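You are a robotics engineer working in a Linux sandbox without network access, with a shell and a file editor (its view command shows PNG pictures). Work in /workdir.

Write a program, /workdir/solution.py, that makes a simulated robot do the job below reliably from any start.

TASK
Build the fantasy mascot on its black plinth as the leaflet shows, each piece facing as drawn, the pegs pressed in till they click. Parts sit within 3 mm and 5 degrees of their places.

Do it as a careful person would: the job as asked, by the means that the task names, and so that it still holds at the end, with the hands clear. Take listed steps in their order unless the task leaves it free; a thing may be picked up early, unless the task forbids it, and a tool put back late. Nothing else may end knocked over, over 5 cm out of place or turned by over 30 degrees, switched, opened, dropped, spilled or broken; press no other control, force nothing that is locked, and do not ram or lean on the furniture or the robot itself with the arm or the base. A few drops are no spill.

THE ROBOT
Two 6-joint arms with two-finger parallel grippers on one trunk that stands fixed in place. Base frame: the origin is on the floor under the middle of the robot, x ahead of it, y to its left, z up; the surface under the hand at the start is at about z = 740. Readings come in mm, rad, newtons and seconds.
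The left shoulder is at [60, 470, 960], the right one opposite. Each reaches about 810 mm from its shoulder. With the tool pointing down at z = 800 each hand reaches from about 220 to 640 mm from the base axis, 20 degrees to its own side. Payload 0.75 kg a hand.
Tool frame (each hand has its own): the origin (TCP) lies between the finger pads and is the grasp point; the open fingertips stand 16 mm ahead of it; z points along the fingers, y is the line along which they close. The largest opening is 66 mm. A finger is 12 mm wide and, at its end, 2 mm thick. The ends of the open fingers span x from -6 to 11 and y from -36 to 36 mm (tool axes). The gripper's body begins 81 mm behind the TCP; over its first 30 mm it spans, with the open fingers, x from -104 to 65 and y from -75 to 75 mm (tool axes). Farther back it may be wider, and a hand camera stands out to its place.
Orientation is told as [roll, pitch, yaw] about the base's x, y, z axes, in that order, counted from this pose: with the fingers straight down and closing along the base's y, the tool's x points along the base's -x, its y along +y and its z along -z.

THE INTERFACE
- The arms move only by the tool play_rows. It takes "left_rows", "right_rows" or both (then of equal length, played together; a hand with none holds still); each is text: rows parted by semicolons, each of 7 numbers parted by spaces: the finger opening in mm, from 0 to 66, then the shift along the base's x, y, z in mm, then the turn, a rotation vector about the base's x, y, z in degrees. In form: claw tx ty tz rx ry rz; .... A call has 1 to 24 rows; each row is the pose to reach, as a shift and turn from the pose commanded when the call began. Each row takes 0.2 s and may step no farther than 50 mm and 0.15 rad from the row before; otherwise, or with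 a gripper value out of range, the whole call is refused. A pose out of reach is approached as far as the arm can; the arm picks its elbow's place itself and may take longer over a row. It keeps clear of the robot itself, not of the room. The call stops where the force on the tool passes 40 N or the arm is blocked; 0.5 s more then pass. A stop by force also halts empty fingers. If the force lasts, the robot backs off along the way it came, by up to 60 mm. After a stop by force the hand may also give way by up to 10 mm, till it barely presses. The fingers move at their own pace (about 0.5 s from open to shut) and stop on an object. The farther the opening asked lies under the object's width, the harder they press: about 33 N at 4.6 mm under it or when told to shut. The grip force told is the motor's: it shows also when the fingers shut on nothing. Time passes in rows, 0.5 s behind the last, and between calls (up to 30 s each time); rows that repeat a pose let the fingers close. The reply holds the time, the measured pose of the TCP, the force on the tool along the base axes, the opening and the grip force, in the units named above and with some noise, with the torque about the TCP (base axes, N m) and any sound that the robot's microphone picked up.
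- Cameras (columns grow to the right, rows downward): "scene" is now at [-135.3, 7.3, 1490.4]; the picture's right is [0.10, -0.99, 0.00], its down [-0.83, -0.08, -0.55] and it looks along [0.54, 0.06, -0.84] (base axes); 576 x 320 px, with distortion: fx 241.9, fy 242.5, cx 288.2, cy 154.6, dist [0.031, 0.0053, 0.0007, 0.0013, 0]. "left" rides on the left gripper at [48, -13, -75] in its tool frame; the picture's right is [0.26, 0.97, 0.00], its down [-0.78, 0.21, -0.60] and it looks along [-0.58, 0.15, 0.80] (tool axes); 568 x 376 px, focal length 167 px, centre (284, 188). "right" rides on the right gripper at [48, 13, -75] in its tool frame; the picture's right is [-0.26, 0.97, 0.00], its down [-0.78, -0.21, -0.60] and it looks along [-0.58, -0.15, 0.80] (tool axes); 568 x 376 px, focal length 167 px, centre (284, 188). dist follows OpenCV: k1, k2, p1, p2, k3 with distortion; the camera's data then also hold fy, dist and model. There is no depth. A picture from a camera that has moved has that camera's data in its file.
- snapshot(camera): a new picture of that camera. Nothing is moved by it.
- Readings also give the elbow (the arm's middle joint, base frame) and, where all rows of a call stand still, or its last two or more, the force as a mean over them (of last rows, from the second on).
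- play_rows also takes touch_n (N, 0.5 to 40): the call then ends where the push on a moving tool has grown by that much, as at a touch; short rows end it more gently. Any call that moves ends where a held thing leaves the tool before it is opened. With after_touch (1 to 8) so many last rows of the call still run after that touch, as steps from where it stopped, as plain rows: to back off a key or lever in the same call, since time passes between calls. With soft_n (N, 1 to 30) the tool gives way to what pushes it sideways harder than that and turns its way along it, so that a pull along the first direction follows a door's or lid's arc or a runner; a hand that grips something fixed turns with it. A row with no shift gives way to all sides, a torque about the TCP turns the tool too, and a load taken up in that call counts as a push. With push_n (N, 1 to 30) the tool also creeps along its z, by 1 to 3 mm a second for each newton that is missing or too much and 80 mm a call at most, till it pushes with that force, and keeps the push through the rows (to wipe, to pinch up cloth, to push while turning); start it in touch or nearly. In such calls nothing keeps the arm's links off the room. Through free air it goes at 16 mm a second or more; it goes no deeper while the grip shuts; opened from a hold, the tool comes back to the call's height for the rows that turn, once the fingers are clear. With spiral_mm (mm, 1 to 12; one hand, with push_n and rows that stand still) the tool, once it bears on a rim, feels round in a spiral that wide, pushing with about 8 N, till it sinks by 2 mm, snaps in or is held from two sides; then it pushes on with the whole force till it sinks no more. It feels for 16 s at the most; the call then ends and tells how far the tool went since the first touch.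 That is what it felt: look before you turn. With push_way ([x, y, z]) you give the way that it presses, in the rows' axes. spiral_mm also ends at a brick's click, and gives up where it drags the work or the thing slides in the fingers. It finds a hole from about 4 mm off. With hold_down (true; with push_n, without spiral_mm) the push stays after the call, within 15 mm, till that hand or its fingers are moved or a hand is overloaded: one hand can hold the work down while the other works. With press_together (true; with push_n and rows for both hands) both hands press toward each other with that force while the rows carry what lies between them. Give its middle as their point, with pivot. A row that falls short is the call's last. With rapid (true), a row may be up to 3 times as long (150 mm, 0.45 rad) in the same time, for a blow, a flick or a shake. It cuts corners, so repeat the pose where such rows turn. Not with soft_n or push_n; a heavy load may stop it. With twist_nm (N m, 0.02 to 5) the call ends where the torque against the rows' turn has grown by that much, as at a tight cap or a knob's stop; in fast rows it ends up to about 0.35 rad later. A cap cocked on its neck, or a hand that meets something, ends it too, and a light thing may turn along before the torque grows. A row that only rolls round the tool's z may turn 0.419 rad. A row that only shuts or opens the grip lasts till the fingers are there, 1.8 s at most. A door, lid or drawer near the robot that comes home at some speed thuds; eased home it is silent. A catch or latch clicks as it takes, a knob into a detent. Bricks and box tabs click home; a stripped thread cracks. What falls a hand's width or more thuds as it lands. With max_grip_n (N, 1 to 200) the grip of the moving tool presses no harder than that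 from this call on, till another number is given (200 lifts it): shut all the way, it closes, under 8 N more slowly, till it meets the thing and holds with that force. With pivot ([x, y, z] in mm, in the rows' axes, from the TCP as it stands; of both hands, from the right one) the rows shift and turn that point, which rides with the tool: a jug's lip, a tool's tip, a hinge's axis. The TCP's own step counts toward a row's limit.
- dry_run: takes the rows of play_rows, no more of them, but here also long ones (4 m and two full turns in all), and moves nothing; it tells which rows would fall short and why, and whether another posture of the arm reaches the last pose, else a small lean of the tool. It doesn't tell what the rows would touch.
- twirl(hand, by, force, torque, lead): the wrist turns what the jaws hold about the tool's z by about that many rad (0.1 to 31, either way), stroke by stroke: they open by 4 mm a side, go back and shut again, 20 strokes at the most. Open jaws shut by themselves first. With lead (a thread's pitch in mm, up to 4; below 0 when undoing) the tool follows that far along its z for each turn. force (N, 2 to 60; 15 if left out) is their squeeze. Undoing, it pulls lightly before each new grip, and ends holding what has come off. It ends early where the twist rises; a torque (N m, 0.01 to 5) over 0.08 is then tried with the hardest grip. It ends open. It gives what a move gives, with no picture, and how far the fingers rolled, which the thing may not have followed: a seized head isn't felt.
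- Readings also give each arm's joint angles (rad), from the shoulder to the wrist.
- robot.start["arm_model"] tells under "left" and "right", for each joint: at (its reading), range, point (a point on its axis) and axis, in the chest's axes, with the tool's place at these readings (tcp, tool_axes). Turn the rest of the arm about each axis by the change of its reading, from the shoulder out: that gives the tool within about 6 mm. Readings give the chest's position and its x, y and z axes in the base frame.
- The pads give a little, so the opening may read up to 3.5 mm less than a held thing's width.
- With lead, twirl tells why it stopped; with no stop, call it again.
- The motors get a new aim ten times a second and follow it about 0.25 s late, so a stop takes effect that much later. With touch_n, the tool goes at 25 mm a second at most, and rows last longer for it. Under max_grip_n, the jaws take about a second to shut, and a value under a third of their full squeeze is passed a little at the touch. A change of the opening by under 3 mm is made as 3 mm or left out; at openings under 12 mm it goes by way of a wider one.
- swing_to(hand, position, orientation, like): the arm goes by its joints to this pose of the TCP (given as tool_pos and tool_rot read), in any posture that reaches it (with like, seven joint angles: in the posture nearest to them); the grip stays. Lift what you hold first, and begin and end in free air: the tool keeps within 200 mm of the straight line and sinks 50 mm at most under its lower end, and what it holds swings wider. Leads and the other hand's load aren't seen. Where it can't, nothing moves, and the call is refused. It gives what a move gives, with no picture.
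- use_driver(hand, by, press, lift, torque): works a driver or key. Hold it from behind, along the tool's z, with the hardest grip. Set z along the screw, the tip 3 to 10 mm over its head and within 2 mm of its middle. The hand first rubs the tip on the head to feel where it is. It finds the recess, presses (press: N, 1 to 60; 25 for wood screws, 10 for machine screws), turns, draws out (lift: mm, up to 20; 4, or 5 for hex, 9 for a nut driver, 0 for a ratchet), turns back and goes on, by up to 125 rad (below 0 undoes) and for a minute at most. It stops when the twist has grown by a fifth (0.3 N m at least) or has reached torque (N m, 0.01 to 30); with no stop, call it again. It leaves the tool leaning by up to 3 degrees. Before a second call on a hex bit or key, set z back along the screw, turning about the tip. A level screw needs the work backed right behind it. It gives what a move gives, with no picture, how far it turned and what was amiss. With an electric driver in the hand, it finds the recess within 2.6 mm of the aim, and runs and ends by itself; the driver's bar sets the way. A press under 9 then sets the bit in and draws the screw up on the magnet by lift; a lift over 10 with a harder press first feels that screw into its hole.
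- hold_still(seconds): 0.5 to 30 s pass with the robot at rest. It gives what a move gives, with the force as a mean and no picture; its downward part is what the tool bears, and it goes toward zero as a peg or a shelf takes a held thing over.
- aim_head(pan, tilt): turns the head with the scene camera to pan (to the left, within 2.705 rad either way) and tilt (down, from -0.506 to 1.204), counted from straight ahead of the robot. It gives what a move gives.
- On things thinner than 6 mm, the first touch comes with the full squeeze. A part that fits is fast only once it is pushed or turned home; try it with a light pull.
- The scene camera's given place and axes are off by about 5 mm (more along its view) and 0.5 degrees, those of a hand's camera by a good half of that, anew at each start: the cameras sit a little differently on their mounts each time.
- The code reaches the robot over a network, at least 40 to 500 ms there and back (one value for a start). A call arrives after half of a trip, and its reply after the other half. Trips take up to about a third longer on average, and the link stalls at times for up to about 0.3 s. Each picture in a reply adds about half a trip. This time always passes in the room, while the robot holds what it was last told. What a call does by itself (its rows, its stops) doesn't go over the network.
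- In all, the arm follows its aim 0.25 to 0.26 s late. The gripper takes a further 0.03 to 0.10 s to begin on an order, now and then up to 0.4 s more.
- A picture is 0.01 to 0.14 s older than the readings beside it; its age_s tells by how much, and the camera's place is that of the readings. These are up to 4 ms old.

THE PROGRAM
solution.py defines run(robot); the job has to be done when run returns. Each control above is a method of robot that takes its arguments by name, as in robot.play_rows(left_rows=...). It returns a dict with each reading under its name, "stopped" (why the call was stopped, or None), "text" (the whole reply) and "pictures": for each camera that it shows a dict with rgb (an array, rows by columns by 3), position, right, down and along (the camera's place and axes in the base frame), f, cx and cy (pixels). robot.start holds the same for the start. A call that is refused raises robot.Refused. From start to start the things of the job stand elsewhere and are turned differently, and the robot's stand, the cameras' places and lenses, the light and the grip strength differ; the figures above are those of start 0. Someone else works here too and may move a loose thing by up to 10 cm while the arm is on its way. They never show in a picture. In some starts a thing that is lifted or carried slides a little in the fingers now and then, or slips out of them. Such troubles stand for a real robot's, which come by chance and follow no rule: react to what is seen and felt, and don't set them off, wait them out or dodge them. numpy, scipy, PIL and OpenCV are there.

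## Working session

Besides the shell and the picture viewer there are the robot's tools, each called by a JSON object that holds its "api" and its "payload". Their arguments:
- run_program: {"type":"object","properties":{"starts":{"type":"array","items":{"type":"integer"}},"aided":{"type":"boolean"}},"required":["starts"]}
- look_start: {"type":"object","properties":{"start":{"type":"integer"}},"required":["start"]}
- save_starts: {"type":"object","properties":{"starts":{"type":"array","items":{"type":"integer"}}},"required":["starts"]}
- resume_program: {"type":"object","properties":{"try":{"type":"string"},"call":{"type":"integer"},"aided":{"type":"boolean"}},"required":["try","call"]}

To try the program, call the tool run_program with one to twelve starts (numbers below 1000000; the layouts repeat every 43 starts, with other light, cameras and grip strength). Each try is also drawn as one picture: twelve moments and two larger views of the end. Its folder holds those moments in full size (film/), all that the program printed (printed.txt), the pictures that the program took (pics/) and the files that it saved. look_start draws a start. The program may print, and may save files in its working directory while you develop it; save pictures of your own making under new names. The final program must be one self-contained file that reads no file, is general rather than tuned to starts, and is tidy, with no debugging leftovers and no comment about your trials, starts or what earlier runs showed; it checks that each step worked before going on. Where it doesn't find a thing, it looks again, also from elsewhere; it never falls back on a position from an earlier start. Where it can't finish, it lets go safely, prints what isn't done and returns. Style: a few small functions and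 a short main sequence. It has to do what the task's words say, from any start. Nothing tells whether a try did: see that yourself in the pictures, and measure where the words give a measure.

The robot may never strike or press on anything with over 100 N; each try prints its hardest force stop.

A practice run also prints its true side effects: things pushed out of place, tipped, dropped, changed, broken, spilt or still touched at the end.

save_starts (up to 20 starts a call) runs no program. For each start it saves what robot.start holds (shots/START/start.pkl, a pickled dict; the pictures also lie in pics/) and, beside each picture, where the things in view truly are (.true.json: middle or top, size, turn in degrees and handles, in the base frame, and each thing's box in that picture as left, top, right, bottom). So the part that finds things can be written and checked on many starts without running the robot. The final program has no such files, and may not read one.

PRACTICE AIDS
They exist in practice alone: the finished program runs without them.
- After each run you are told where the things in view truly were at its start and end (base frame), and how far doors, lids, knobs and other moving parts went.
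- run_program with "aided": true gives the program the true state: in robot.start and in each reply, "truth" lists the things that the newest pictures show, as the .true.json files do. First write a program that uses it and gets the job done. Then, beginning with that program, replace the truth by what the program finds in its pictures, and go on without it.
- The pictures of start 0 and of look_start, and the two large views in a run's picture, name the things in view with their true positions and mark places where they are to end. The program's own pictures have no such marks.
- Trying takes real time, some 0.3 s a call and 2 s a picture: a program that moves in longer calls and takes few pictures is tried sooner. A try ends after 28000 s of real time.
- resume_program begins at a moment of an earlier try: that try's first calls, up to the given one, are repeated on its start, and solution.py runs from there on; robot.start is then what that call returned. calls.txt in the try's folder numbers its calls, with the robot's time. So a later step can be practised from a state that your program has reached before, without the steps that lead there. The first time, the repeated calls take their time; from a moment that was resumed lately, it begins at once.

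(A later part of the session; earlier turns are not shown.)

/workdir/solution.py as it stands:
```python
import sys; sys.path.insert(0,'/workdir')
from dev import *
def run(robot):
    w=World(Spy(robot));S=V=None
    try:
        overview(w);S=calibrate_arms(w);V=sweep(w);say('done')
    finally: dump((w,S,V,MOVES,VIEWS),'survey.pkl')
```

```bash
cd /workdir; ls; wc -l src/*.py dev.py ts.py solution.py
```

```text
__pycache__
bot.py
collect.py
conv.py
data.py
dev.py
export.py
fake.py
kfit.py
kin.py
mb.py
mb2.py
models
ov.py
pics
ref1.py
runs
seed.py
sfm.py
sheet.py
shots
solution.py
src
start0
t.py
t2.py
tru.py
ts.py
unw.py
up.py
v
   85 src/a_geo.py
  116 src/b_parts.py
  122 src/c_model.py
  101 src/d_compare.py
   60 src/e_kin.py
   80 src/f_arm.py
   73 src/g_world.py
  138 src/h_view.py
  131 src/i_find.py
  208 src/j_search.py
  188 src/k_move.py
   69 src/l_survey.py
   45 dev.py
   18 ts.py
    7 solution.py
 1441 total
```

```bash
cd /workdir; cat src/a_geo.py src/b_parts.py src/c_model.py
```

```text
"""Builds the fantasy mascot on its plinth.

Every piece has a painted 3D model that is fitted to the pictures of the hand cameras. A piece is
picked up, handed over where the first grasp does not suit its seat, steered over its hole while
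the other hand watches, pressed home and checked. Lengths are in mm, poses are 4x4 matrices.
"""
from collections import namedtuple
from functools import lru_cache
from itertools import product

import cv2
import numpy as np
from scipy.interpolate import CubicSpline
from scipy.linalg import block_diag
from scipy.optimize import least_squares
from scipy.sparse import csc_matrix
from scipy.spatial import ConvexHull, cKDTree
from scipy.spatial.transform import Rotation

# ---------------------------------------------------------------- geometry

UP = np.array([0., 0., 1.])
DOWN = np.diag([-1., 1., -1.])


def turn(vector):
    return Rotation.from_rotvec(vector).as_matrix()


def turn_of(R):
    return Rotation.from_matrix(R).as_rotvec()


def pose(R=np.eye(3), p=(0, 0, 0)):
    R, p = np.asarray(R), np.asarray(p)
    T = np.zeros(np.broadcast_shapes(R.shape[:-2], p.shape[:-1]) + (4, 4))
    T[..., :3, :3], T[..., :3, 3], T[..., 3, 3] = R, p, 1
    return T


def shift(x=0., y=0., z=0.):
    return pose(p=(x, y, z))


def inv(T):
    return np.linalg.inv(T)


def apply(T, points):
    points = np.asarray(points)
    place = T[..., None, :3, 3] if points.ndim > 1 else T[..., :3, 3]
    return points @ np.swapaxes(T[..., :3, :3], -1, -2) + place


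def norm(v):
    return np.linalg.norm(v, axis=-1)


def unit(v):
    return v / (norm(v)[..., None] + 1e-12)


def step_pose(d):
    return pose(turn(d[..., 3:]), d[..., :3])


def step_of(T):
    return np.concatenate([T[..., :3, 3], turn_of(T[..., :3, :3])], -1)


def adjoint(T):
    R = T[:3, :3]
    return np.block([[R, np.cross(T[:3, 3], R.T).T], [np.zeros((3, 3)), R]])


def weight(mm, rad):
    return np.diag([mm ** -2.] * 3 + [rad ** -2.] * 3)


def box(xs, ys, zs):
    return np.array([[x, y, z] for x in xs for y in ys for z in zs], float)


def planes_of(corners):
    return np.unique(ConvexHull(corners).equations.round(4), axis=0)
# ---------------------------------------------------------------- the kit

COLOUR = dict(purple=(90, 56, 148), pink=(210, 74, 137), yellow=(222, 181, 36), orange=(206, 103, 36),
    teal=(40, 136, 150), green=(70, 147, 73), red=(170, 40, 27), blue=(55, 85, 180), white=(220, 222, 222),
    black=(38, 30, 36), wood=(190, 165, 130), violet=(125, 80, 190), slate=(50, 48, 55), hole=(10, 9, 8))

# In a piece's frame the mascot faces -x and z is up. rings: middle (x, y, z) and half axes of the
# sections along the piece. pegs: x, y, z of root, z of tip, width. holes: x, y, side, width.
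PARTS = {
    'front leg': dict(
        colours=('purple', 'pink', 'yellow'), bands=5, repeats=5, square=0.08,
        pegs=[(0, 0, 0, -12, 8), (0, 0, 58.6, 70, 8)],
        rings=[
            [-5.1, -5.1, -4.1, -1.5, 0, 0.4, 0.7, 0.9, 1, 0.8, 0.5, 0.1, 0, 0, 0, 0],
            [0] * 16,
            [0, 4.5, 8.1, 10.5, 13.9, 17.9, 22, 26.4, 30.3, 34.4, 38.4, 42.3, 46.3, 50.7, 54.7, 58.6],
            [15, 14.6, 12.6, 9.2, 7.6, 7.7, 7.7, 7.9, 8.1, 8.6, 9.4, 10.4, 11.1, 11.5, 11.8, 12],
            [9, 8.8, 8.7, 7.8, 7.4, 7.5, 7.4, 7.4, 7.4, 7.6, 7.8, 8.2, 8.4, 8.7, 8.7, 9]]),
    'hind leg': dict(
        colours=('orange', 'teal', 'purple'), bands=5, repeats=7, square=0.08,
        pegs=[(0, 0, 0, -12, 8), (0, 0, 58.3, 70, 8)],
        rings=[
            [-6, -5.5, -3.7, 0, 4, 5.5, 6, 5.7, 4.3, 2.1, -0.1, -1.7, -2, -1.7, -1.1, 0],
            [0] * 16,
            [0, 5, 8.6, 10.5, 13, 16.7, 21, 25.9, 29.5, 33.2, 36.7, 40.8, 45.2, 50.1, 54.4, 58.3],
            [18, 17.1, 14.8, 11.7, 8.7, 8.3, 9.2, 10.9, 13, 15.6, 18.1, 19.8, 20.2, 20.1, 19.8, 19.1],
            [9.4, 9.4, 9.3, 8.7, 8.2, 8.1, 8.3, 8.6, 9, 9.4, 9.7, 10, 10, 10.1, 10, 10.2]]),
    'body': dict(
        colours=('teal', 'yellow', 'pink'), bands=11, repeats=14, square=0.10, floor=-28.6,
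        caps=[(0, 'yellow'), (1, 'yellow'), (10, 'pink')],
        holes=[(-58, 0, 1, 8.6), (66, 0, 1, 8.6), (-20.4, 17, 1, 7.6), (-20.4, -17, 1, 7.6),
            (-30.5, 0, 1, 6.6), (-11.5, 0, 1, 6.6), (7.5, 0, 1, 6.6), (26.5, 0, 1, 6.6), (45.5, 0, 1, 6.6)],
        rings=[
            [-84.2, -80.4, -75, -67.9, -59.6, -51.2, -42.8, -34, -25.8, -17, -8.5, 0, 8.8, 17.4, 25.9, 34.3,
                42.7, 51.5, 59.5, 67.6, 74.9, 80.9, 85.7],
            [0] * 23,
            [4.8, 3.7, 2.3, 0.4, -1.2, -2.2, -2.5, -2.1, -1.5, -0.8, -0.4, 0, 0.3, 0.5, 0.3, -0.4, -1.1, -1.4,
                -1.4, -1.3, -1, -0.3, 0.8],
            [8.4, 15.3, 20.4, 23.7, 25.7, 27.2, 27.9, 28.4, 28.8, 29, 28.8, 28.9, 28.9, 29, 28.8, 28.7, 28.3,
                27.6, 26, 23.5, 19.7, 13.9, 6.5],
            [6.2, 15.9, 23, 27.4, 30.2, 32.1, 33.1, 34.1, 34.9, 35.6, 36.3, 37, 37.6, 38, 38, 37.3, 36, 34.4,
                32.2, 28.9, 24.2, 17.7, 9.7]]),
    'spine': dict(
        colours=('yellow', 'blue', 'red'), bands=3, repeats=4, square=0.08,
        pegs=[(0, 0, 0, -14, 6)],
        rings=[
            [0, -0.9, -0.5, 0.4, 1.6, 2.7, 4.3, 6.2, 8.2],
            [0] * 9,
            [0, 3.6, 7.5, 11.7, 15.7, 19.6, 23.4, 27.1, 29.9],
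            [6.6, 7.7, 7.7, 7.2, 6.5, 5.3, 3.9, 2.3, 1.2],
            [4.5, 4.4, 4.5, 4.3, 4.3, 3.7, 2.9, 2, 0.8]]),
    'tail': dict(
        colours=('pink', 'teal', 'yellow'), bands=6, repeats=5, square=0.08,
        pegs=[(0, 0, 0, -16, 8), (23.9, 0, 64.7, 76, 6)],
        rings=[
            [0, 1.8, 4.4, 7.7, 11.1, 14.3, 17.2, 20, 22.4, 23.7, 23.9, 23.9, 23.9],
            [0] * 13,
            [0, 5.7, 10.9, 16.1, 20.8, 25.7, 30.9, 36.3, 41.6, 47.2, 53.2, 59.3, 64.7],
            [5.3, 7.6, 8.3, 8.7, 8.9, 9.1, 9.1, 8.8, 8.4, 8.2, 8.1, 8.1, 8],
            [5.1, 7.2, 8.1, 8.4, 8.8, 8.9, 8.9, 8.6, 8.2, 7.9, 8, 7.9, 8.2]]),
    'flame': dict(
        colours=('orange', 'yellow', 'red'), bands=4, repeats=5, square=0.08,
        rings=[
            [0, 0.1, 0.1, 1.2, 3.2, 5.7, 8.9, 12.5, 16.3],
            [0] * 9,
            [0, 6.5, 13.1, 19.7, 25.9, 31.8, 37.4, 43, 48],
            [9.1, 12.5, 13.9, 13, 10.9, 8.1, 5.1, 2.9, 1],
            [8, 7.7, 7.9, 7.6, 6.8, 5.8, 4.1, 2.5, 0.4]]),
    'neck': dict(
        colours=('yellow', 'purple', 'red'), bands=4, repeats=9, square=0.08,
        pegs=[(0, 0, 0, -16, 8), (-11.7, 0, 39.8, 52, 8)],
        rings=[
            [0, 0.4, 0.5, -0.2, -1.6, -3.1, -4.5, -5.7, -7.5, -9.1, -10.4, -11.3, -11.7],
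            [0] * 13,
            [0, 1.9, 4.5, 7.3, 10.8, 14.4, 17.5, 20.2, 24.1, 27.6, 32, 36, 39.8],
            [6.7, 9.2, 12.2, 15, 17.2, 17.8, 15.7, 13.5, 12, 11.3, 11.1, 11, 11.2],
            [6.6, 10.1, 13.7, 16.9, 19.9, 20.8, 17.7, 14.5, 12.5, 11.2, 11, 11, 11]]),
    'head': dict(
        colours=('green', 'pink', 'yellow'), bands=7, repeats=11, square=0.10, floor=-18.8,
        holes=[(5.5, 10, 1, 6.6), (5.5, -10, 1, 6.6), (29.3, 12, 1, 6.6), (29.3, -12, 1, 6.6)],
        spots=[(-6.4, 5.5, 6.3, 7.8, 'white'), (-5.8, 6.2, 4.1, 4.6, 'orange'), (-5.8, 6.2, 2, 2.2, 'black'),
            (-27, -9.5, 18, 1.6, 'red')],
        rings=[
            [-41.4, -36.9, -30.3, -23.7, -16.8, -10, -3.5, 3.4, 10.1, 17.6, 24.7, 31.6, 37.8, 42.1, 45.4],
            [0] * 15,
            [-7.6, -7.4, -7.2, -6.4, -4.8, -2.7, -1.4, -0.8, 0.2, 0.6, 0.5, 0.6, 0.4, 0, -0.1],
            [5, 11.1, 13.6, 15.1, 16.8, 19.9, 21.7, 22.9, 24.4, 25, 24.4, 23.5, 20.4, 13.8, 7.3],
            [5.3, 10.2, 12.9, 14.6, 15.9, 17.8, 20.2, 22.4, 23.6, 24, 23.7, 22.7, 19.9, 14.9, 8.8]]),
    'left horn': dict(
        colours=('red', 'white', 'yellow'), bands=6, repeats=3, square=0.00,
        pegs=[(0, 0, 0, -14, 6)],
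        rings=[
            [0, -0.2, -0.1, -0.1, -0.3, -1.1, -2.6, -4.4, -6.6, -9.5, -12.8, -16.6, -20.4],
            [0, 0.1, -0.3, -1.3, -2.3, -3.8, -5.5, -7.2, -8.7, -10.1, -11.2, -11.8, -12.2],
            [0, 4.7, 9.6, 14.6, 19.1, 23.8, 28, 32.4, 36.3, 39.9, 43.4, 46.5, 48.9],
            [4.5, 5.9, 5.9, 5.6, 5.4, 5, 4.6, 4.1, 3.7, 3.1, 2.5, 1.7, 0.7],
            [4.2, 5.9, 5.8, 5.6, 5.3, 4.9, 4.6, 4.1, 3.6, 3, 2.4, 1.5, 0.9]]),
    'left ear': dict(
        colours=('blue', 'yellow', 'pink'), bands=4, repeats=4, square=0.08,
        pegs=[(0, 0, 0, -14, 6)],
        rings=[
            [0, -0.9, 0, 1.7, 3.1, 4.8, 6.6, 8.1, 9.3],
            [0, -1.3, -3.4, -6.1, -8.7, -11.6, -14.4, -17.6, -20.6],
            [0, 5.4, 10.7, 15.8, 20.8, 25.7, 30.5, 35.1, 38.9],
            [2.1, 4.3, 4.3, 3.9, 3.7, 3.3, 2.6, 1.8, 1.1],
            [3.8, 6.4, 8.6, 10.8, 10.8, 9.3, 7.1, 4.5, 1]]),
    'left wing': dict(
        colours=('pink', 'yellow', 'purple'), bands=7, repeats=10, square=0.08,
        pegs=[(0, 0, 0, -16, 7)],
        rings=[
            [0, 0, 0.5, 2.1, 4.1, 6.7, 9.7, 13.2, 17.3, 22.1, 27.3, 32.8, 38.9, 45.8, 52],
            [0, -1.9, -3.9, -6.5, -9.3, -12.4, -15.4, -18.4, -21.2, -23.9, -26.4, -28.8, -31.1, -33, -35.1],
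            [0, 8.3, 15.8, 23.1, 30.6, 38.6, 46.2, 53.6, 60.7, 67.6, 73.9, 79.8, 85.1, 89.9, 94.2],
            [4.9, 10.8, 16.1, 21.5, 25, 27.4, 29, 29.8, 28.8, 26, 22.1, 18.1, 13.3, 7.4, 2],
            [4.3, 4.5, 4.5, 4.5, 4.4, 4.4, 4.2, 4, 3.8, 3.5, 3.3, 3, 2.5, 1.9, 1.4]]),
}
# ---------------------------------------------------------------- models of the pieces


def paint(part, v, u):
    """The folk pattern: rows of eyes and of triangles, parted by dots and lines."""
    band = np.floor(v * part['bands'])
    y, x = v * part['bands'] - band, u % 1 - .5
    eye = (part['bands'] - band) % 2 == 1
    ground, ring, triangle = part['colours']
    out = np.zeros(y.shape + (3,), np.float32) + COLOUR[ground]
    for k, colour in part.get('caps', ()):
        out[band == k] = COLOUR[colour]
    out[np.hypot((y - .16) / .05, (u * 3 % 1 - .5) / .25) < 1] = COLOUR['white']
    out[eye & (np.hypot((y - .572) / .217, x / .305) < 1)] = COLOUR[ring]
    out[eye & (np.hypot((y - .572) / .087, x / .135) < 1)] = COLOUR['black']
    out[(np.abs(y - .968) < .02) & (band < part['bands'] - 1)] = COLOUR['black']
    out[~eye & (np.abs(x) < .74 * (y - .452))] = COLOUR[triangle]
    return out


def skin(part, v, u):
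    """Points of the lofted skin, v along it and u (in repeats of the pattern) round it."""
    rings = np.array(part['rings'], float)
    x, y, z, a, b = CubicSpline(np.linspace(0, 1, rings.shape[1]), rings, axis=1)(v)
    angle = 2 * np.pi * u / part['repeats']
    swell = 1 + part['square'] * np.sin(2 * angle) ** 2
    across, along = np.maximum(a, .05) * swell * np.cos(angle), np.maximum(b, .05) * swell * np.sin(angle)
    if 'floor' in part:
        return np.stack(np.broadcast_arrays(x, y + across, np.maximum(z + along, part['floor'])), -1)
    return np.stack(np.broadcast_arrays(x + across, y + along, z), -1)


def facets(grid):
    """Middles and area normals of a grid's cells."""
    a, b, c, d = grid[:-1, :-1], grid[:-1, 1:], grid[1:, 1:], grid[1:, :-1]
    return ((a + b + c + d) / 4).reshape(-1, 3), np.cross(b - d, c - a).reshape(-1, 3) / 2


def spacing(part, step):
    v = np.linspace(0, 1, 100)
    grid = skin(part, v[:, None], np.linspace(0, part['repeats'], 25)[None])
    length = np.r_[0, np.cumsum(norm(np.diff(grid, axis=0)).max(1))]
    girth = norm(np.diff(grid, axis=1)).max() * 24
    rows = np.interp(np.linspace(0, length[-1], int(length[-1] / step) + 2), length, v)
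    return rows, np.linspace(0, part['repeats'], int(girth / step) + 7)


def decorate(part, points, colours):
    """Paints the holes, and the head's eyes and mouth."""
    x, y, z = np.moveaxis(points, -1, 0)
    for hx, hy, side, width in part.get('holes', ()):
        inside = np.maximum(np.abs(x - hx), np.abs(y - hy)) < width / 2
        colours[inside & ((z - z.mean()) * side > 0)] = COLOUR['hole']
    for sx, sz, a, b, colour in part.get('spots', ()):
        colours[np.hypot((x - sx) / a, (z - sz) / b) < 1] = COLOUR[colour]
    return colours


def peg_grid(x, y, z0, z1, width, step):
    n = int(8 / step) + 1
    a, one = np.linspace(-1, 1, n + 1)[:-1], np.ones(n)
    square = np.r_[np.c_[a, -one], np.c_[one, a], np.c_[-a, one], np.c_[-one, -a], [[-1, -1]]]
    way = np.sign(z1 - z0)
    z = np.r_[np.linspace(z0, z1 - 2 * way, 2 * n + 1), z1 - way, [z1] * (n // 2 + 2)]
    r = np.r_[[width / 2] * (2 * n + 1), width / 2 - .5, np.linspace(width / 2 - 1, 0, n // 2 + 2)]
    grid = np.dstack([r[:, None, None] * square + [x, y], z[:, None] + 0 * square[:, 0]])
    return grid[::int(way)]


def loft_cloud(part, step, v, u):
    fine_v, fine_u = (np.interp((np.arange(3 * len(a) - 3) + .5) / 3, np.arange(len(a)), a) for a in (v, u))
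    colours = paint(part, *np.broadcast_arrays(fine_v[:, None], fine_u[None]))
    if 'holes' in part:
        colours = decorate(part, skin(part, fine_v[:, None], fine_u[None]), colours)
    colours = cv2.resize(colours, (len(u) - 1, len(v) - 1), interpolation=cv2.INTER_AREA)
    grid = skin(part, v[:, None], u[None])
    k = np.linspace(0, 1, len(u) // 7 + 2)[:, None, None]
    low, high = grid[0].mean(0), grid[-1].mean(0)
    faces = [(grid, colours.reshape(-1, 3)), (low + k * (grid[0] - low), COLOUR[part['colours'][0]]),
             (high + k[::-1] * (grid[-1] - high), COLOUR[part['colours'][0]])]
    faces += [(peg_grid(*peg, step), COLOUR['wood']) for peg in part.get('pegs', ())]
    return join_faces(faces)


def join_faces(faces):
    cells = [facets(grid) for grid, _ in faces]
    colours = [np.broadcast_to(colour, cell[0].shape) for cell, (_, colour) in zip(cells, faces)]
    return [np.vstack(a).astype(np.float32) for a in (*zip(*cells), colours)]


def plinth_cloud(step):
    """The plinth's top with its ovals, holes and arrow."""
    nx, ny = int(210 / step), int(110 / step)
    x, y = np.meshgrid((np.arange(3 * nx) + .5) * 70 / nx - 105, (np.arange(3 * ny) + .5) * 110 / 3 / ny - 55)
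    y = np.abs(y)
    colours = np.zeros(x.shape + (3,), np.float32) + COLOUR['slate']
    for oval, hole, colour in ((-48.4, -44, 'violet'), (37.7, 42, 'orange')):
        colours[np.hypot((x - oval) / 19, (y - 17) / 12.5) < 1] = COLOUR[colour]
        colours[np.maximum(np.abs(x - hole), np.abs(y - 17)) < 4.6] = COLOUR['hole']
    colours[(x < -73) & (y < .65 * (x + 95))] = COLOUR['yellow']
    colours = cv2.resize(colours, (nx, ny), interpolation=cv2.INTER_AREA)
    x, y = np.meshgrid(np.linspace(-105, 105, nx + 1), np.linspace(-55, 55, ny + 1))
    points, normals, colours = join_faces([(np.dstack([x, y, 0 * x]), colours.reshape(-1, 3))])
    keep = (points[:, 0] > -101) & (points[:, 0] < 66) & (np.abs(points[:, 1]) < 39)
    return points[keep], normals[keep], colours[keep]


def part_of(kind):
    """The model of a kind of piece; a right one is the left one mirrored."""
    part = dict(PARTS[kind.replace('right', 'left')])
    if kind.startswith('right'):
        part['rings'] = np.array(part['rings']) * [[1], [-1], [1], [1], [1]]
    return part


@lru_cache(maxsize=60)
def cloud(kind, step):
    """Points, area normals and colours of a piece, about a step apart."""
    if kind == 'plinth':
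        return plinth_cloud(step)
    part = part_of(kind)
    return loft_cloud(part, step, *spacing(part, step))
```

```bash
cd /workdir; cat src/d_compare.py src/e_kin.py src/f_arm.py src/g_world.py
```

```text
# ---------------------------------------------------------------- comparing models with pictures


def blur(image, sigma):
    return cv2.GaussianBlur(image, (0, 0), sigma, borderType=cv2.BORDER_REPLICATE)


def grow(image, size):
    return cv2.dilate(image, np.ones((size, size)))


def shrink(image, size):
    return cv2.erode(image, np.ones((size, size)))


def splat(points, normals, f, centre, shape):
    """Sparse matrix that spreads the visible points over the pixels, and which points these are."""
    h, w = shape
    z = np.maximum(points[:, 2], 1)
    area = -np.einsum('ij,ij->i', points, normals) * f * f / z ** 3
    u, v = points[:, 0] / z * f + centre[0], points[:, 1] / z * f + centre[1]
    i = np.flatnonzero((area > 0) & (z > 10) & (u > 0) & (u < w - 1) & (v > 0) & (v < h - 1))
    pixel = (v[i] + .5).astype(int) * w + (u[i] + .5).astype(int)
    nearest = np.full(h * w, 1e9, np.float32)
    np.minimum.at(nearest, pixel, z[i])
    i = i[z[i] < nearest[pixel] + 5 + 3 * z[i] / f]
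    (a, u), (b, v) = np.modf(u[i]), np.modf(v[i])
    shares = np.stack([(1 - a) * (1 - b), a * (1 - b), (1 - a) * b, a * b], 1) * area[i, None]
    pixels = (v * w + u).astype(np.int32)[:, None] + np.array([0, 1, w, w + 1], np.int32)
    return csc_matrix((shares.ravel(), pixels.ravel(), np.arange(len(i) + 1) * 4), (h * w, len(i))), i


def render(model, points, normals, f, centre, shape):
    """Colours, cover and depth of a model."""
    spread, i = splat(points, normals, f, centre, shape)
    sums = (spread @ np.c_[model[2][i], np.ones(len(i), np.float32), points[i, 2]]).reshape(*shape, 5)
    sums = sums.astype(np.float32)
    cover = np.minimum(sums[..., 3], 1)
    cover[shrink((cover > .3).astype(np.uint8), 3) > 0] = 1
    colours = sums[..., :3] * (cover / (sums[..., 3] + 1e-6))[..., None]
    depth = np.maximum(blur(sums[..., 4], 1.5) / (blur(sums[..., 3], 1.5) + 1e-9), 10)
    return colours, cover, depth, (spread, i, sums[..., 3])


def backdrop(image, cover):
    """What lies behind a piece, carried in from the dull pixels round it."""
    top = image.max(2)
    trust = (grow(cover, 3) < .05) * (.01 + np.exp(-((top - image.min(2)) / (top + 10) / .35) ** 2))
    both = np.dstack([image * trust[..., None], trust]).astype(np.float32)
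    both = blur(both, 1.5) + .01 * blur(both, 4)
    return both[..., :3] / (both[..., 3:] + 1e-12)


def light(colours, seen, trust):
    """The model's colours in the shading and the colour cast of the picture."""
    shade = blur((seen * colours).sum(2) * trust, 3) / (blur((colours ** 2).sum(2) * trust, 3) + 1e-3)
    inside = trust > .5
    usual = max(np.median(shade[inside]), .25)
    lit = np.clip(shade, .4 * usual, 2 * usual)[..., None] * colours
    a, b = lit[inside], seen[inside]
    ridge = np.eye(3) * (a * a).sum() * .015
    return lit @ np.linalg.solve(a.T @ a + ridge, a.T @ b + ridge).astype(np.float32)


def compare(view, front, model, T, scale, outline=True):
    """Normal equations for a step of the pose T (in the camera's frame), the misfit and the pixel count."""
    R, place = T[:3, :3].astype(np.float32), T[:3, 3].astype(np.float32)
    points = model[0] @ R.T + place
    image = view.level(scale)
    front = front[scale // 2::scale, scale // 2::scale]
    f, centre = view.f / scale, view.centre / scale - .5
    uv = points[::7, :2] / np.maximum(points[::7, 2:], 10) * f + centre
    low = np.maximum(uv.min(0).astype(int) - 6, 0)
    high = np.minimum(uv.max(0).astype(int) + 7, image.shape[1::-1])
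    if (high - low).min() < 10:
        return None
    window = np.s_[low[1]:high[1], low[0]:high[0]]
    image, front, centre = image[window], front[window], centre - low
    colours, cover, depth, extra = render(model, points, model[1] @ R.T, f, centre, front.shape)
    free = (front > depth - 1.5) & (outline | (shrink(cover, 5) > .99))
    free[:3] = free[-3:] = free[:, :3] = free[:, -3:] = False
    behind = backdrop(image, cover)
    colours, cover, image = blur(colours, .7), blur(cover, .7), blur(image, .7)
    if (cover * free > .5).sum() < 15:
        return None
    behind *= (1 - cover)[..., None]
    expected = light(colours, image - behind, cover * free) + behind
    level = blur(expected.mean(2), 2)[..., None] + 20
    residual = (image - expected) / level
    y, x = np.nonzero((cover > .03) & free)
    error = blur((residual ** 2).sum(2) * free, 1)[y, x]
    usual = np.median(error) + 2e-3
    trust = .35 / np.sqrt(usual + error / 3)
    gx, gy = (cv2.Sobel(expected + image, -1, *d, ksize=1)[y, x] / 4 / level[y, x] for d in ((1, 0), (0, 1)))
    ray = np.c_[(x - centre[0]) / f, (y - centre[1]) / f, np.ones(len(x))]
    z = depth[y, x]
    slope = np.stack([gx, gy, -gx * ray[:, :1] - gy * ray[:, 1:2]], 2) * (f / z * trust)[:, None, None] @ R
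    J = -np.concatenate([slope, np.cross(((ray * z[:, None] - place) @ R)[:, None], slope)], 2).reshape(-1, 6)
    r = (residual[y, x] * trust[:, None]).ravel()
    if getattr(view, 'hook', 0): return view.hook(locals())  # DEV
    return J.T @ J, J.T @ r, np.sqrt(np.minimum(error, 1).mean()), len(y)
# ---------------------------------------------------------------- the arms' kinematics

SIDES = {'left': 1, 'right': -1}
UPPER, FOREARM, HAND = np.array([59.55, 0, 300]), 300., 199.7
LOWEST = np.array([-2.9, -1.6, .42, -2.85, .28, -2.9])
HIGHEST = np.array([2.9, 1.1, 2.75, 2.85, 1.95, 2.9])


def spin(axis, angle):
    angle = np.asarray(angle, float)
    i, j = (axis + 1) % 3, (axis + 2) % 3
    R = np.zeros(angle.shape + (3, 3))
    R[..., axis, axis] = 1
    R[..., i, i] = R[..., j, j] = np.cos(angle)
    R[..., j, i], R[..., i, j] = np.sin(angle), -np.sin(angle)
    return R


def chain(side, q):
    """The tool's pose, and a point and the axis of each joint."""
    q = np.moveaxis(q, -1, 0)
    waist = spin(2, -side * q[0])
    upper = waist @ spin(1, q[1])
    fore = upper @ spin(1, q[2])
    rolled = fore @ spin(2, -side * q[3])
    R = rolled @ spin(1, q[4]) @ spin(2, -side * q[5])
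    shoulder = np.broadcast_to([60., 470. * side, 960.], R.shape[:-1])
    elbow = shoulder + upper @ UPPER
    wrist = elbow + FOREARM * fore[..., 2]
    axes = -side * waist[..., 2], waist[..., 1], waist[..., 1], -side * fore[..., 2], rolled[..., 1], -side * R[..., 2]
    return pose(R, wrist + HAND * R[..., 2]), np.stack([shoulder, shoulder, elbow] + [wrist] * 3, -2), np.stack(axes, -2)


def jacobian(side, q, point):
    """Shift of a point that rides with the tool, and the tool's turn, for each joint."""
    _, points, axes = chain(side, q)
    return np.vstack([np.cross(axes, point - points).T, axes.T])


def joints_for(side, T):
    """Joint angles for tool poses, elbow up and wrist bent forward; NaN where out of reach."""
    x, y, z = np.moveaxis(T[..., :3, 3] - HAND * T[..., :3, 2] - [60, 470 * side, 960], -1, 0)
    upper, kink = norm(UPPER), np.arctan2(UPPER[0], UPPER[2])
    cosine = (x * x + y * y + z * z - upper ** 2 - FOREARM ** 2) / (2 * upper * FOREARM)
    bend = np.arccos(np.where(np.abs(cosine) < 1, cosine, np.nan))
    waist = np.arctan2(y, x)
    lean = np.arctan2(np.hypot(x, y), z) - np.arctan2(FOREARM * np.sin(bend), upper + FOREARM * np.cos(bend)) - kink
    M = np.swapaxes(spin(2, waist) @ spin(1, lean + bend + kink), -1, -2) @ T[..., :3, :3]
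    return np.stack([-side * waist, lean, bend + kink, -side * np.arctan2(M[..., 1, 2], M[..., 0, 2]),
                     np.arccos(np.clip(M[..., 2, 2], -1, 1)), -side * np.arctan2(M[..., 2, 1], -M[..., 2, 0])], -1)


def slack(q):
    """How far joint angles lie inside their working range."""
    return np.nan_to_num(np.minimum(q - LOWEST, HIGHEST - q).min(-1), nan=-1)


def lens(side):
    """A hand camera's pose in the tool's frame."""
    return pose(spin(2, -side * .259) @ spin(1, -.640) @ spin(2, np.pi / 2), [48.5, -13 * side, -74.7])
# ---------------------------------------------------------------- moving the arms


class Arm:
    """One arm. Readings and aims are the motors' angles; q, tool and camera are the calibrated ones."""

    def __init__(self, robot, name):
        self.robot, self.name, self.side = robot, name, SIDES[name]
        self.offset, self.mount, self.trim = np.zeros((3, 6))
        self.claw, self.other = 66., None
        self.load, self.grip = None, None
        self.note(robot.start)
        self.aim = self.reading

    def note(self, reply):
        self.reading = np.delete(reply[self.name + '_joint angles'], 2)
        self.opening, self.force = reply[self.name + '_opening'], np.array(reply[self.name + '_ft_force'])
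        R = Rotation.from_euler('xyz', reply[self.name + '_tool_rot']).as_matrix() @ DOWN
        self.note_pose(pose(R, reply[self.name + '_tool_pos']))

    def note_pose(self, T):
        """Takes the joint angles from the tool's pose, which is read more finely."""
        finer = joints_for(self.side, T)
        if np.abs(finer - self.reading).max() < .1:
            self.reading = finer
        if self.load:
            self.load.T = self.tool @ self.grip

    @property
    def q(self):
        return self.reading + self.offset

    @property
    def tool(self):
        return chain(self.side, self.q)[0]

    @property
    def lens(self):
        return lens(self.side) @ step_pose(self.mount)

    def rows(self, aims):
        here, poses = chain(self.side, self.aim)[0], chain(self.side, aims)[0]
        turns = np.degrees(turn_of(poses[:, :3, :3] @ here[:3, :3].T))
        rows = np.c_[np.full(len(aims), self.claw), poses[:, :3, 3] - here[:3, 3], turns]
        return ';'.join(' '.join('%.3f' % value for value in row) for row in rows)

    def resync(self):
        """Commands the pose that the arm is in, so that its aim is known again."""
        T = chain(self.side, self.reading)[0]
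        self.aim = self.reading
        self.note(self.robot.swing_to(hand=self.name, position=T[:3, 3].tolist(), like=np.insert(self.aim, 2, 0).tolist(),
                                      orientation=Rotation.from_matrix(T[:3, :3] @ DOWN).as_euler('xyz').tolist()))


def row_steps(side, way, pace=1.):
    """Aims along a way in joint space, one for each row."""
    fine = np.vstack([np.linspace(a, b, 40, endpoint=False) for a, b in zip(way, way[1:])] + [way[-1]])
    T = chain(side, fine)[0]
    cost = np.max([norm(np.diff(T[:, :3, 3], axis=0)) / 45, np.abs(np.diff(fine, axis=0)).max(1) / .3,
                   norm(turn_of(T[1:, :3, :3] @ np.swapaxes(T[:-1, :3, :3], 1, 2))) / .135], 0)
    cost = np.r_[0, np.cumsum(cost / pace + 1e-9)]
    marks = np.linspace(0, cost[-1], int(cost[-1]) + 2)[1:]
    return np.stack([np.interp(marks, cost, column) for column in fine.T], 1)


def play(aims, rest=1, **options):
    """Plays a list of aims for each given arm and returns the last reply."""
    count = max(len(a) for a in aims.values()) + rest
    aims = {arm: np.array(a)[np.minimum(np.arange(count), len(a) - 1)] for arm, a in aims.items()}
    first = next(iter(aims))
    for i in range(0, count, 24):
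        rows = {arm.name + '_rows': arm.rows(a[i:i + 24]) for arm, a in aims.items()}
        reply = first.robot.play_rows(**rows, **options)
        for arm in (first, first.other):
            arm.note(reply)
        for arm, a in aims.items():
            arm.aim = a[i:i + 24][-1]
        if reply['stopped']:
            break
    return reply
# ---------------------------------------------------------------- what is where

TABLE, DECK = 740., 762.
# Sections of a finger: z, x from, x to, y from, y to (y counts from half the opening).
FINGER = np.array([[16, 1, 8, 0, 2], [0, -3.5, 11.5, 1, 8.5], [-38, -16, 20, 6, 22], [-47, -20, 23, 7, 25.5],
                   [-57, -22, 25, 7.5, 25.5], [-62, -20, 20, 8, 30], [-75, -20, 20, 8, 30]])
FINGER_Z = np.array([15, 12.5, 9.5, 6, 2, -3, -9, -16, -24, -33, -43, -53, -66])
# The rest of a hand as balls: x, y, z, radius.
PALM = np.array([[0, y, -92, 26] for y in range(-57, 58, 19)] + [[46, y, -90, 22] for y in (-13, 13)]
                + [[-35, 0, -115, 26], [-55, 0, -112, 26], [0, 0, -130, 38], [0, 0, -165, 38], [0, 0, -200, 38]]
                + [[x, y, z, 19] for x in (-68, -88) for y in (-9, 9) for z in (-97, -117)], float)


def finger_section(z):
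    return [np.interp(-z, -FINGER[:, 0], column) for column in FINGER.T[1:]]


def finger_balls():
    x0, x1, y0, y1 = finger_section(FINGER_Z)
    r = (y1 - y0) / 2
    return np.vstack([np.c_[x0 + r + (x1 - x0 - 2 * r) * k, y0 + r, FINGER_Z, r] for k in np.linspace(0, 1, 3)])


def hand_balls(opening):
    """Balls that fill a hand, in the tool's frame, for one opening or many."""
    fingers = finger_balls() + np.multiply.outer(opening, [[0, .5, 0, 0]])
    return np.concatenate([fingers, fingers * [1, -1, 1, 1], np.broadcast_to(PALM, np.shape(opening) + PALM.shape)], -2)


def hand_solids(opening):
    """Corners of the convex blocks that a hand hides things behind."""
    levels = (17, 11, 5, -2, -12, -24, -38, -47, -57, -75)
    sections = []
    for z in levels:
        x0, x1, y0, y1 = finger_section(z)
        rim = 1 + (17 - z) / 30
        sections.append(box((x0 - rim, x1 + rim), np.array([y0 - rim / 2, y1 + rim]) + opening / 2, [z]))
    slices = [np.vstack(pair) * [1, side, 1] for pair in zip(sections, sections[1:]) for side in (1, -1)]
    return slices + [box((-22, 22), (-77, 77), (-72, -112)), box((-106, -20), (-28, 28), (-80, -135)),
                     box((-35, 35), (-35, 35), (-112, -220)), box((22, 67), (-30, 30), (-72, -110))]


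class Thing:
    def __init__(self, kind, T):
        self.kind, self.T, self.seated = kind, T, False

    def points(self, step=2.):
        return apply(self.T, cloud(self.kind, step)[0])

    @property
    def middle(self):
        points = self.points(4.)
        return (points.min(0) + points.max(0)) / 2


class World:
    """The arms, the pieces with the plinth first, and the outlines of the racks and of the leaflet."""

    def __init__(self, robot):
        self.robot = robot
        left, right = self.arms = [Arm(robot, name) for name in SIDES]
        left.other, right.other = right, left
        self.things, self.racks, self.leaflet = [], [], None
        self.greys = {name: [] for name in ('scene', *SIDES)}

    @property
    def plinth(self):
        return self.things[0]

    def decks(self):
        """Corners of the tops of the plinth and of the racks."""
        return self.racks + [apply(thing.T, [[-105, -55, 0], [105, -55, 0], [105, 55, 0], [-105, 55, 0]])
                             for thing in self.things[:1]]
```

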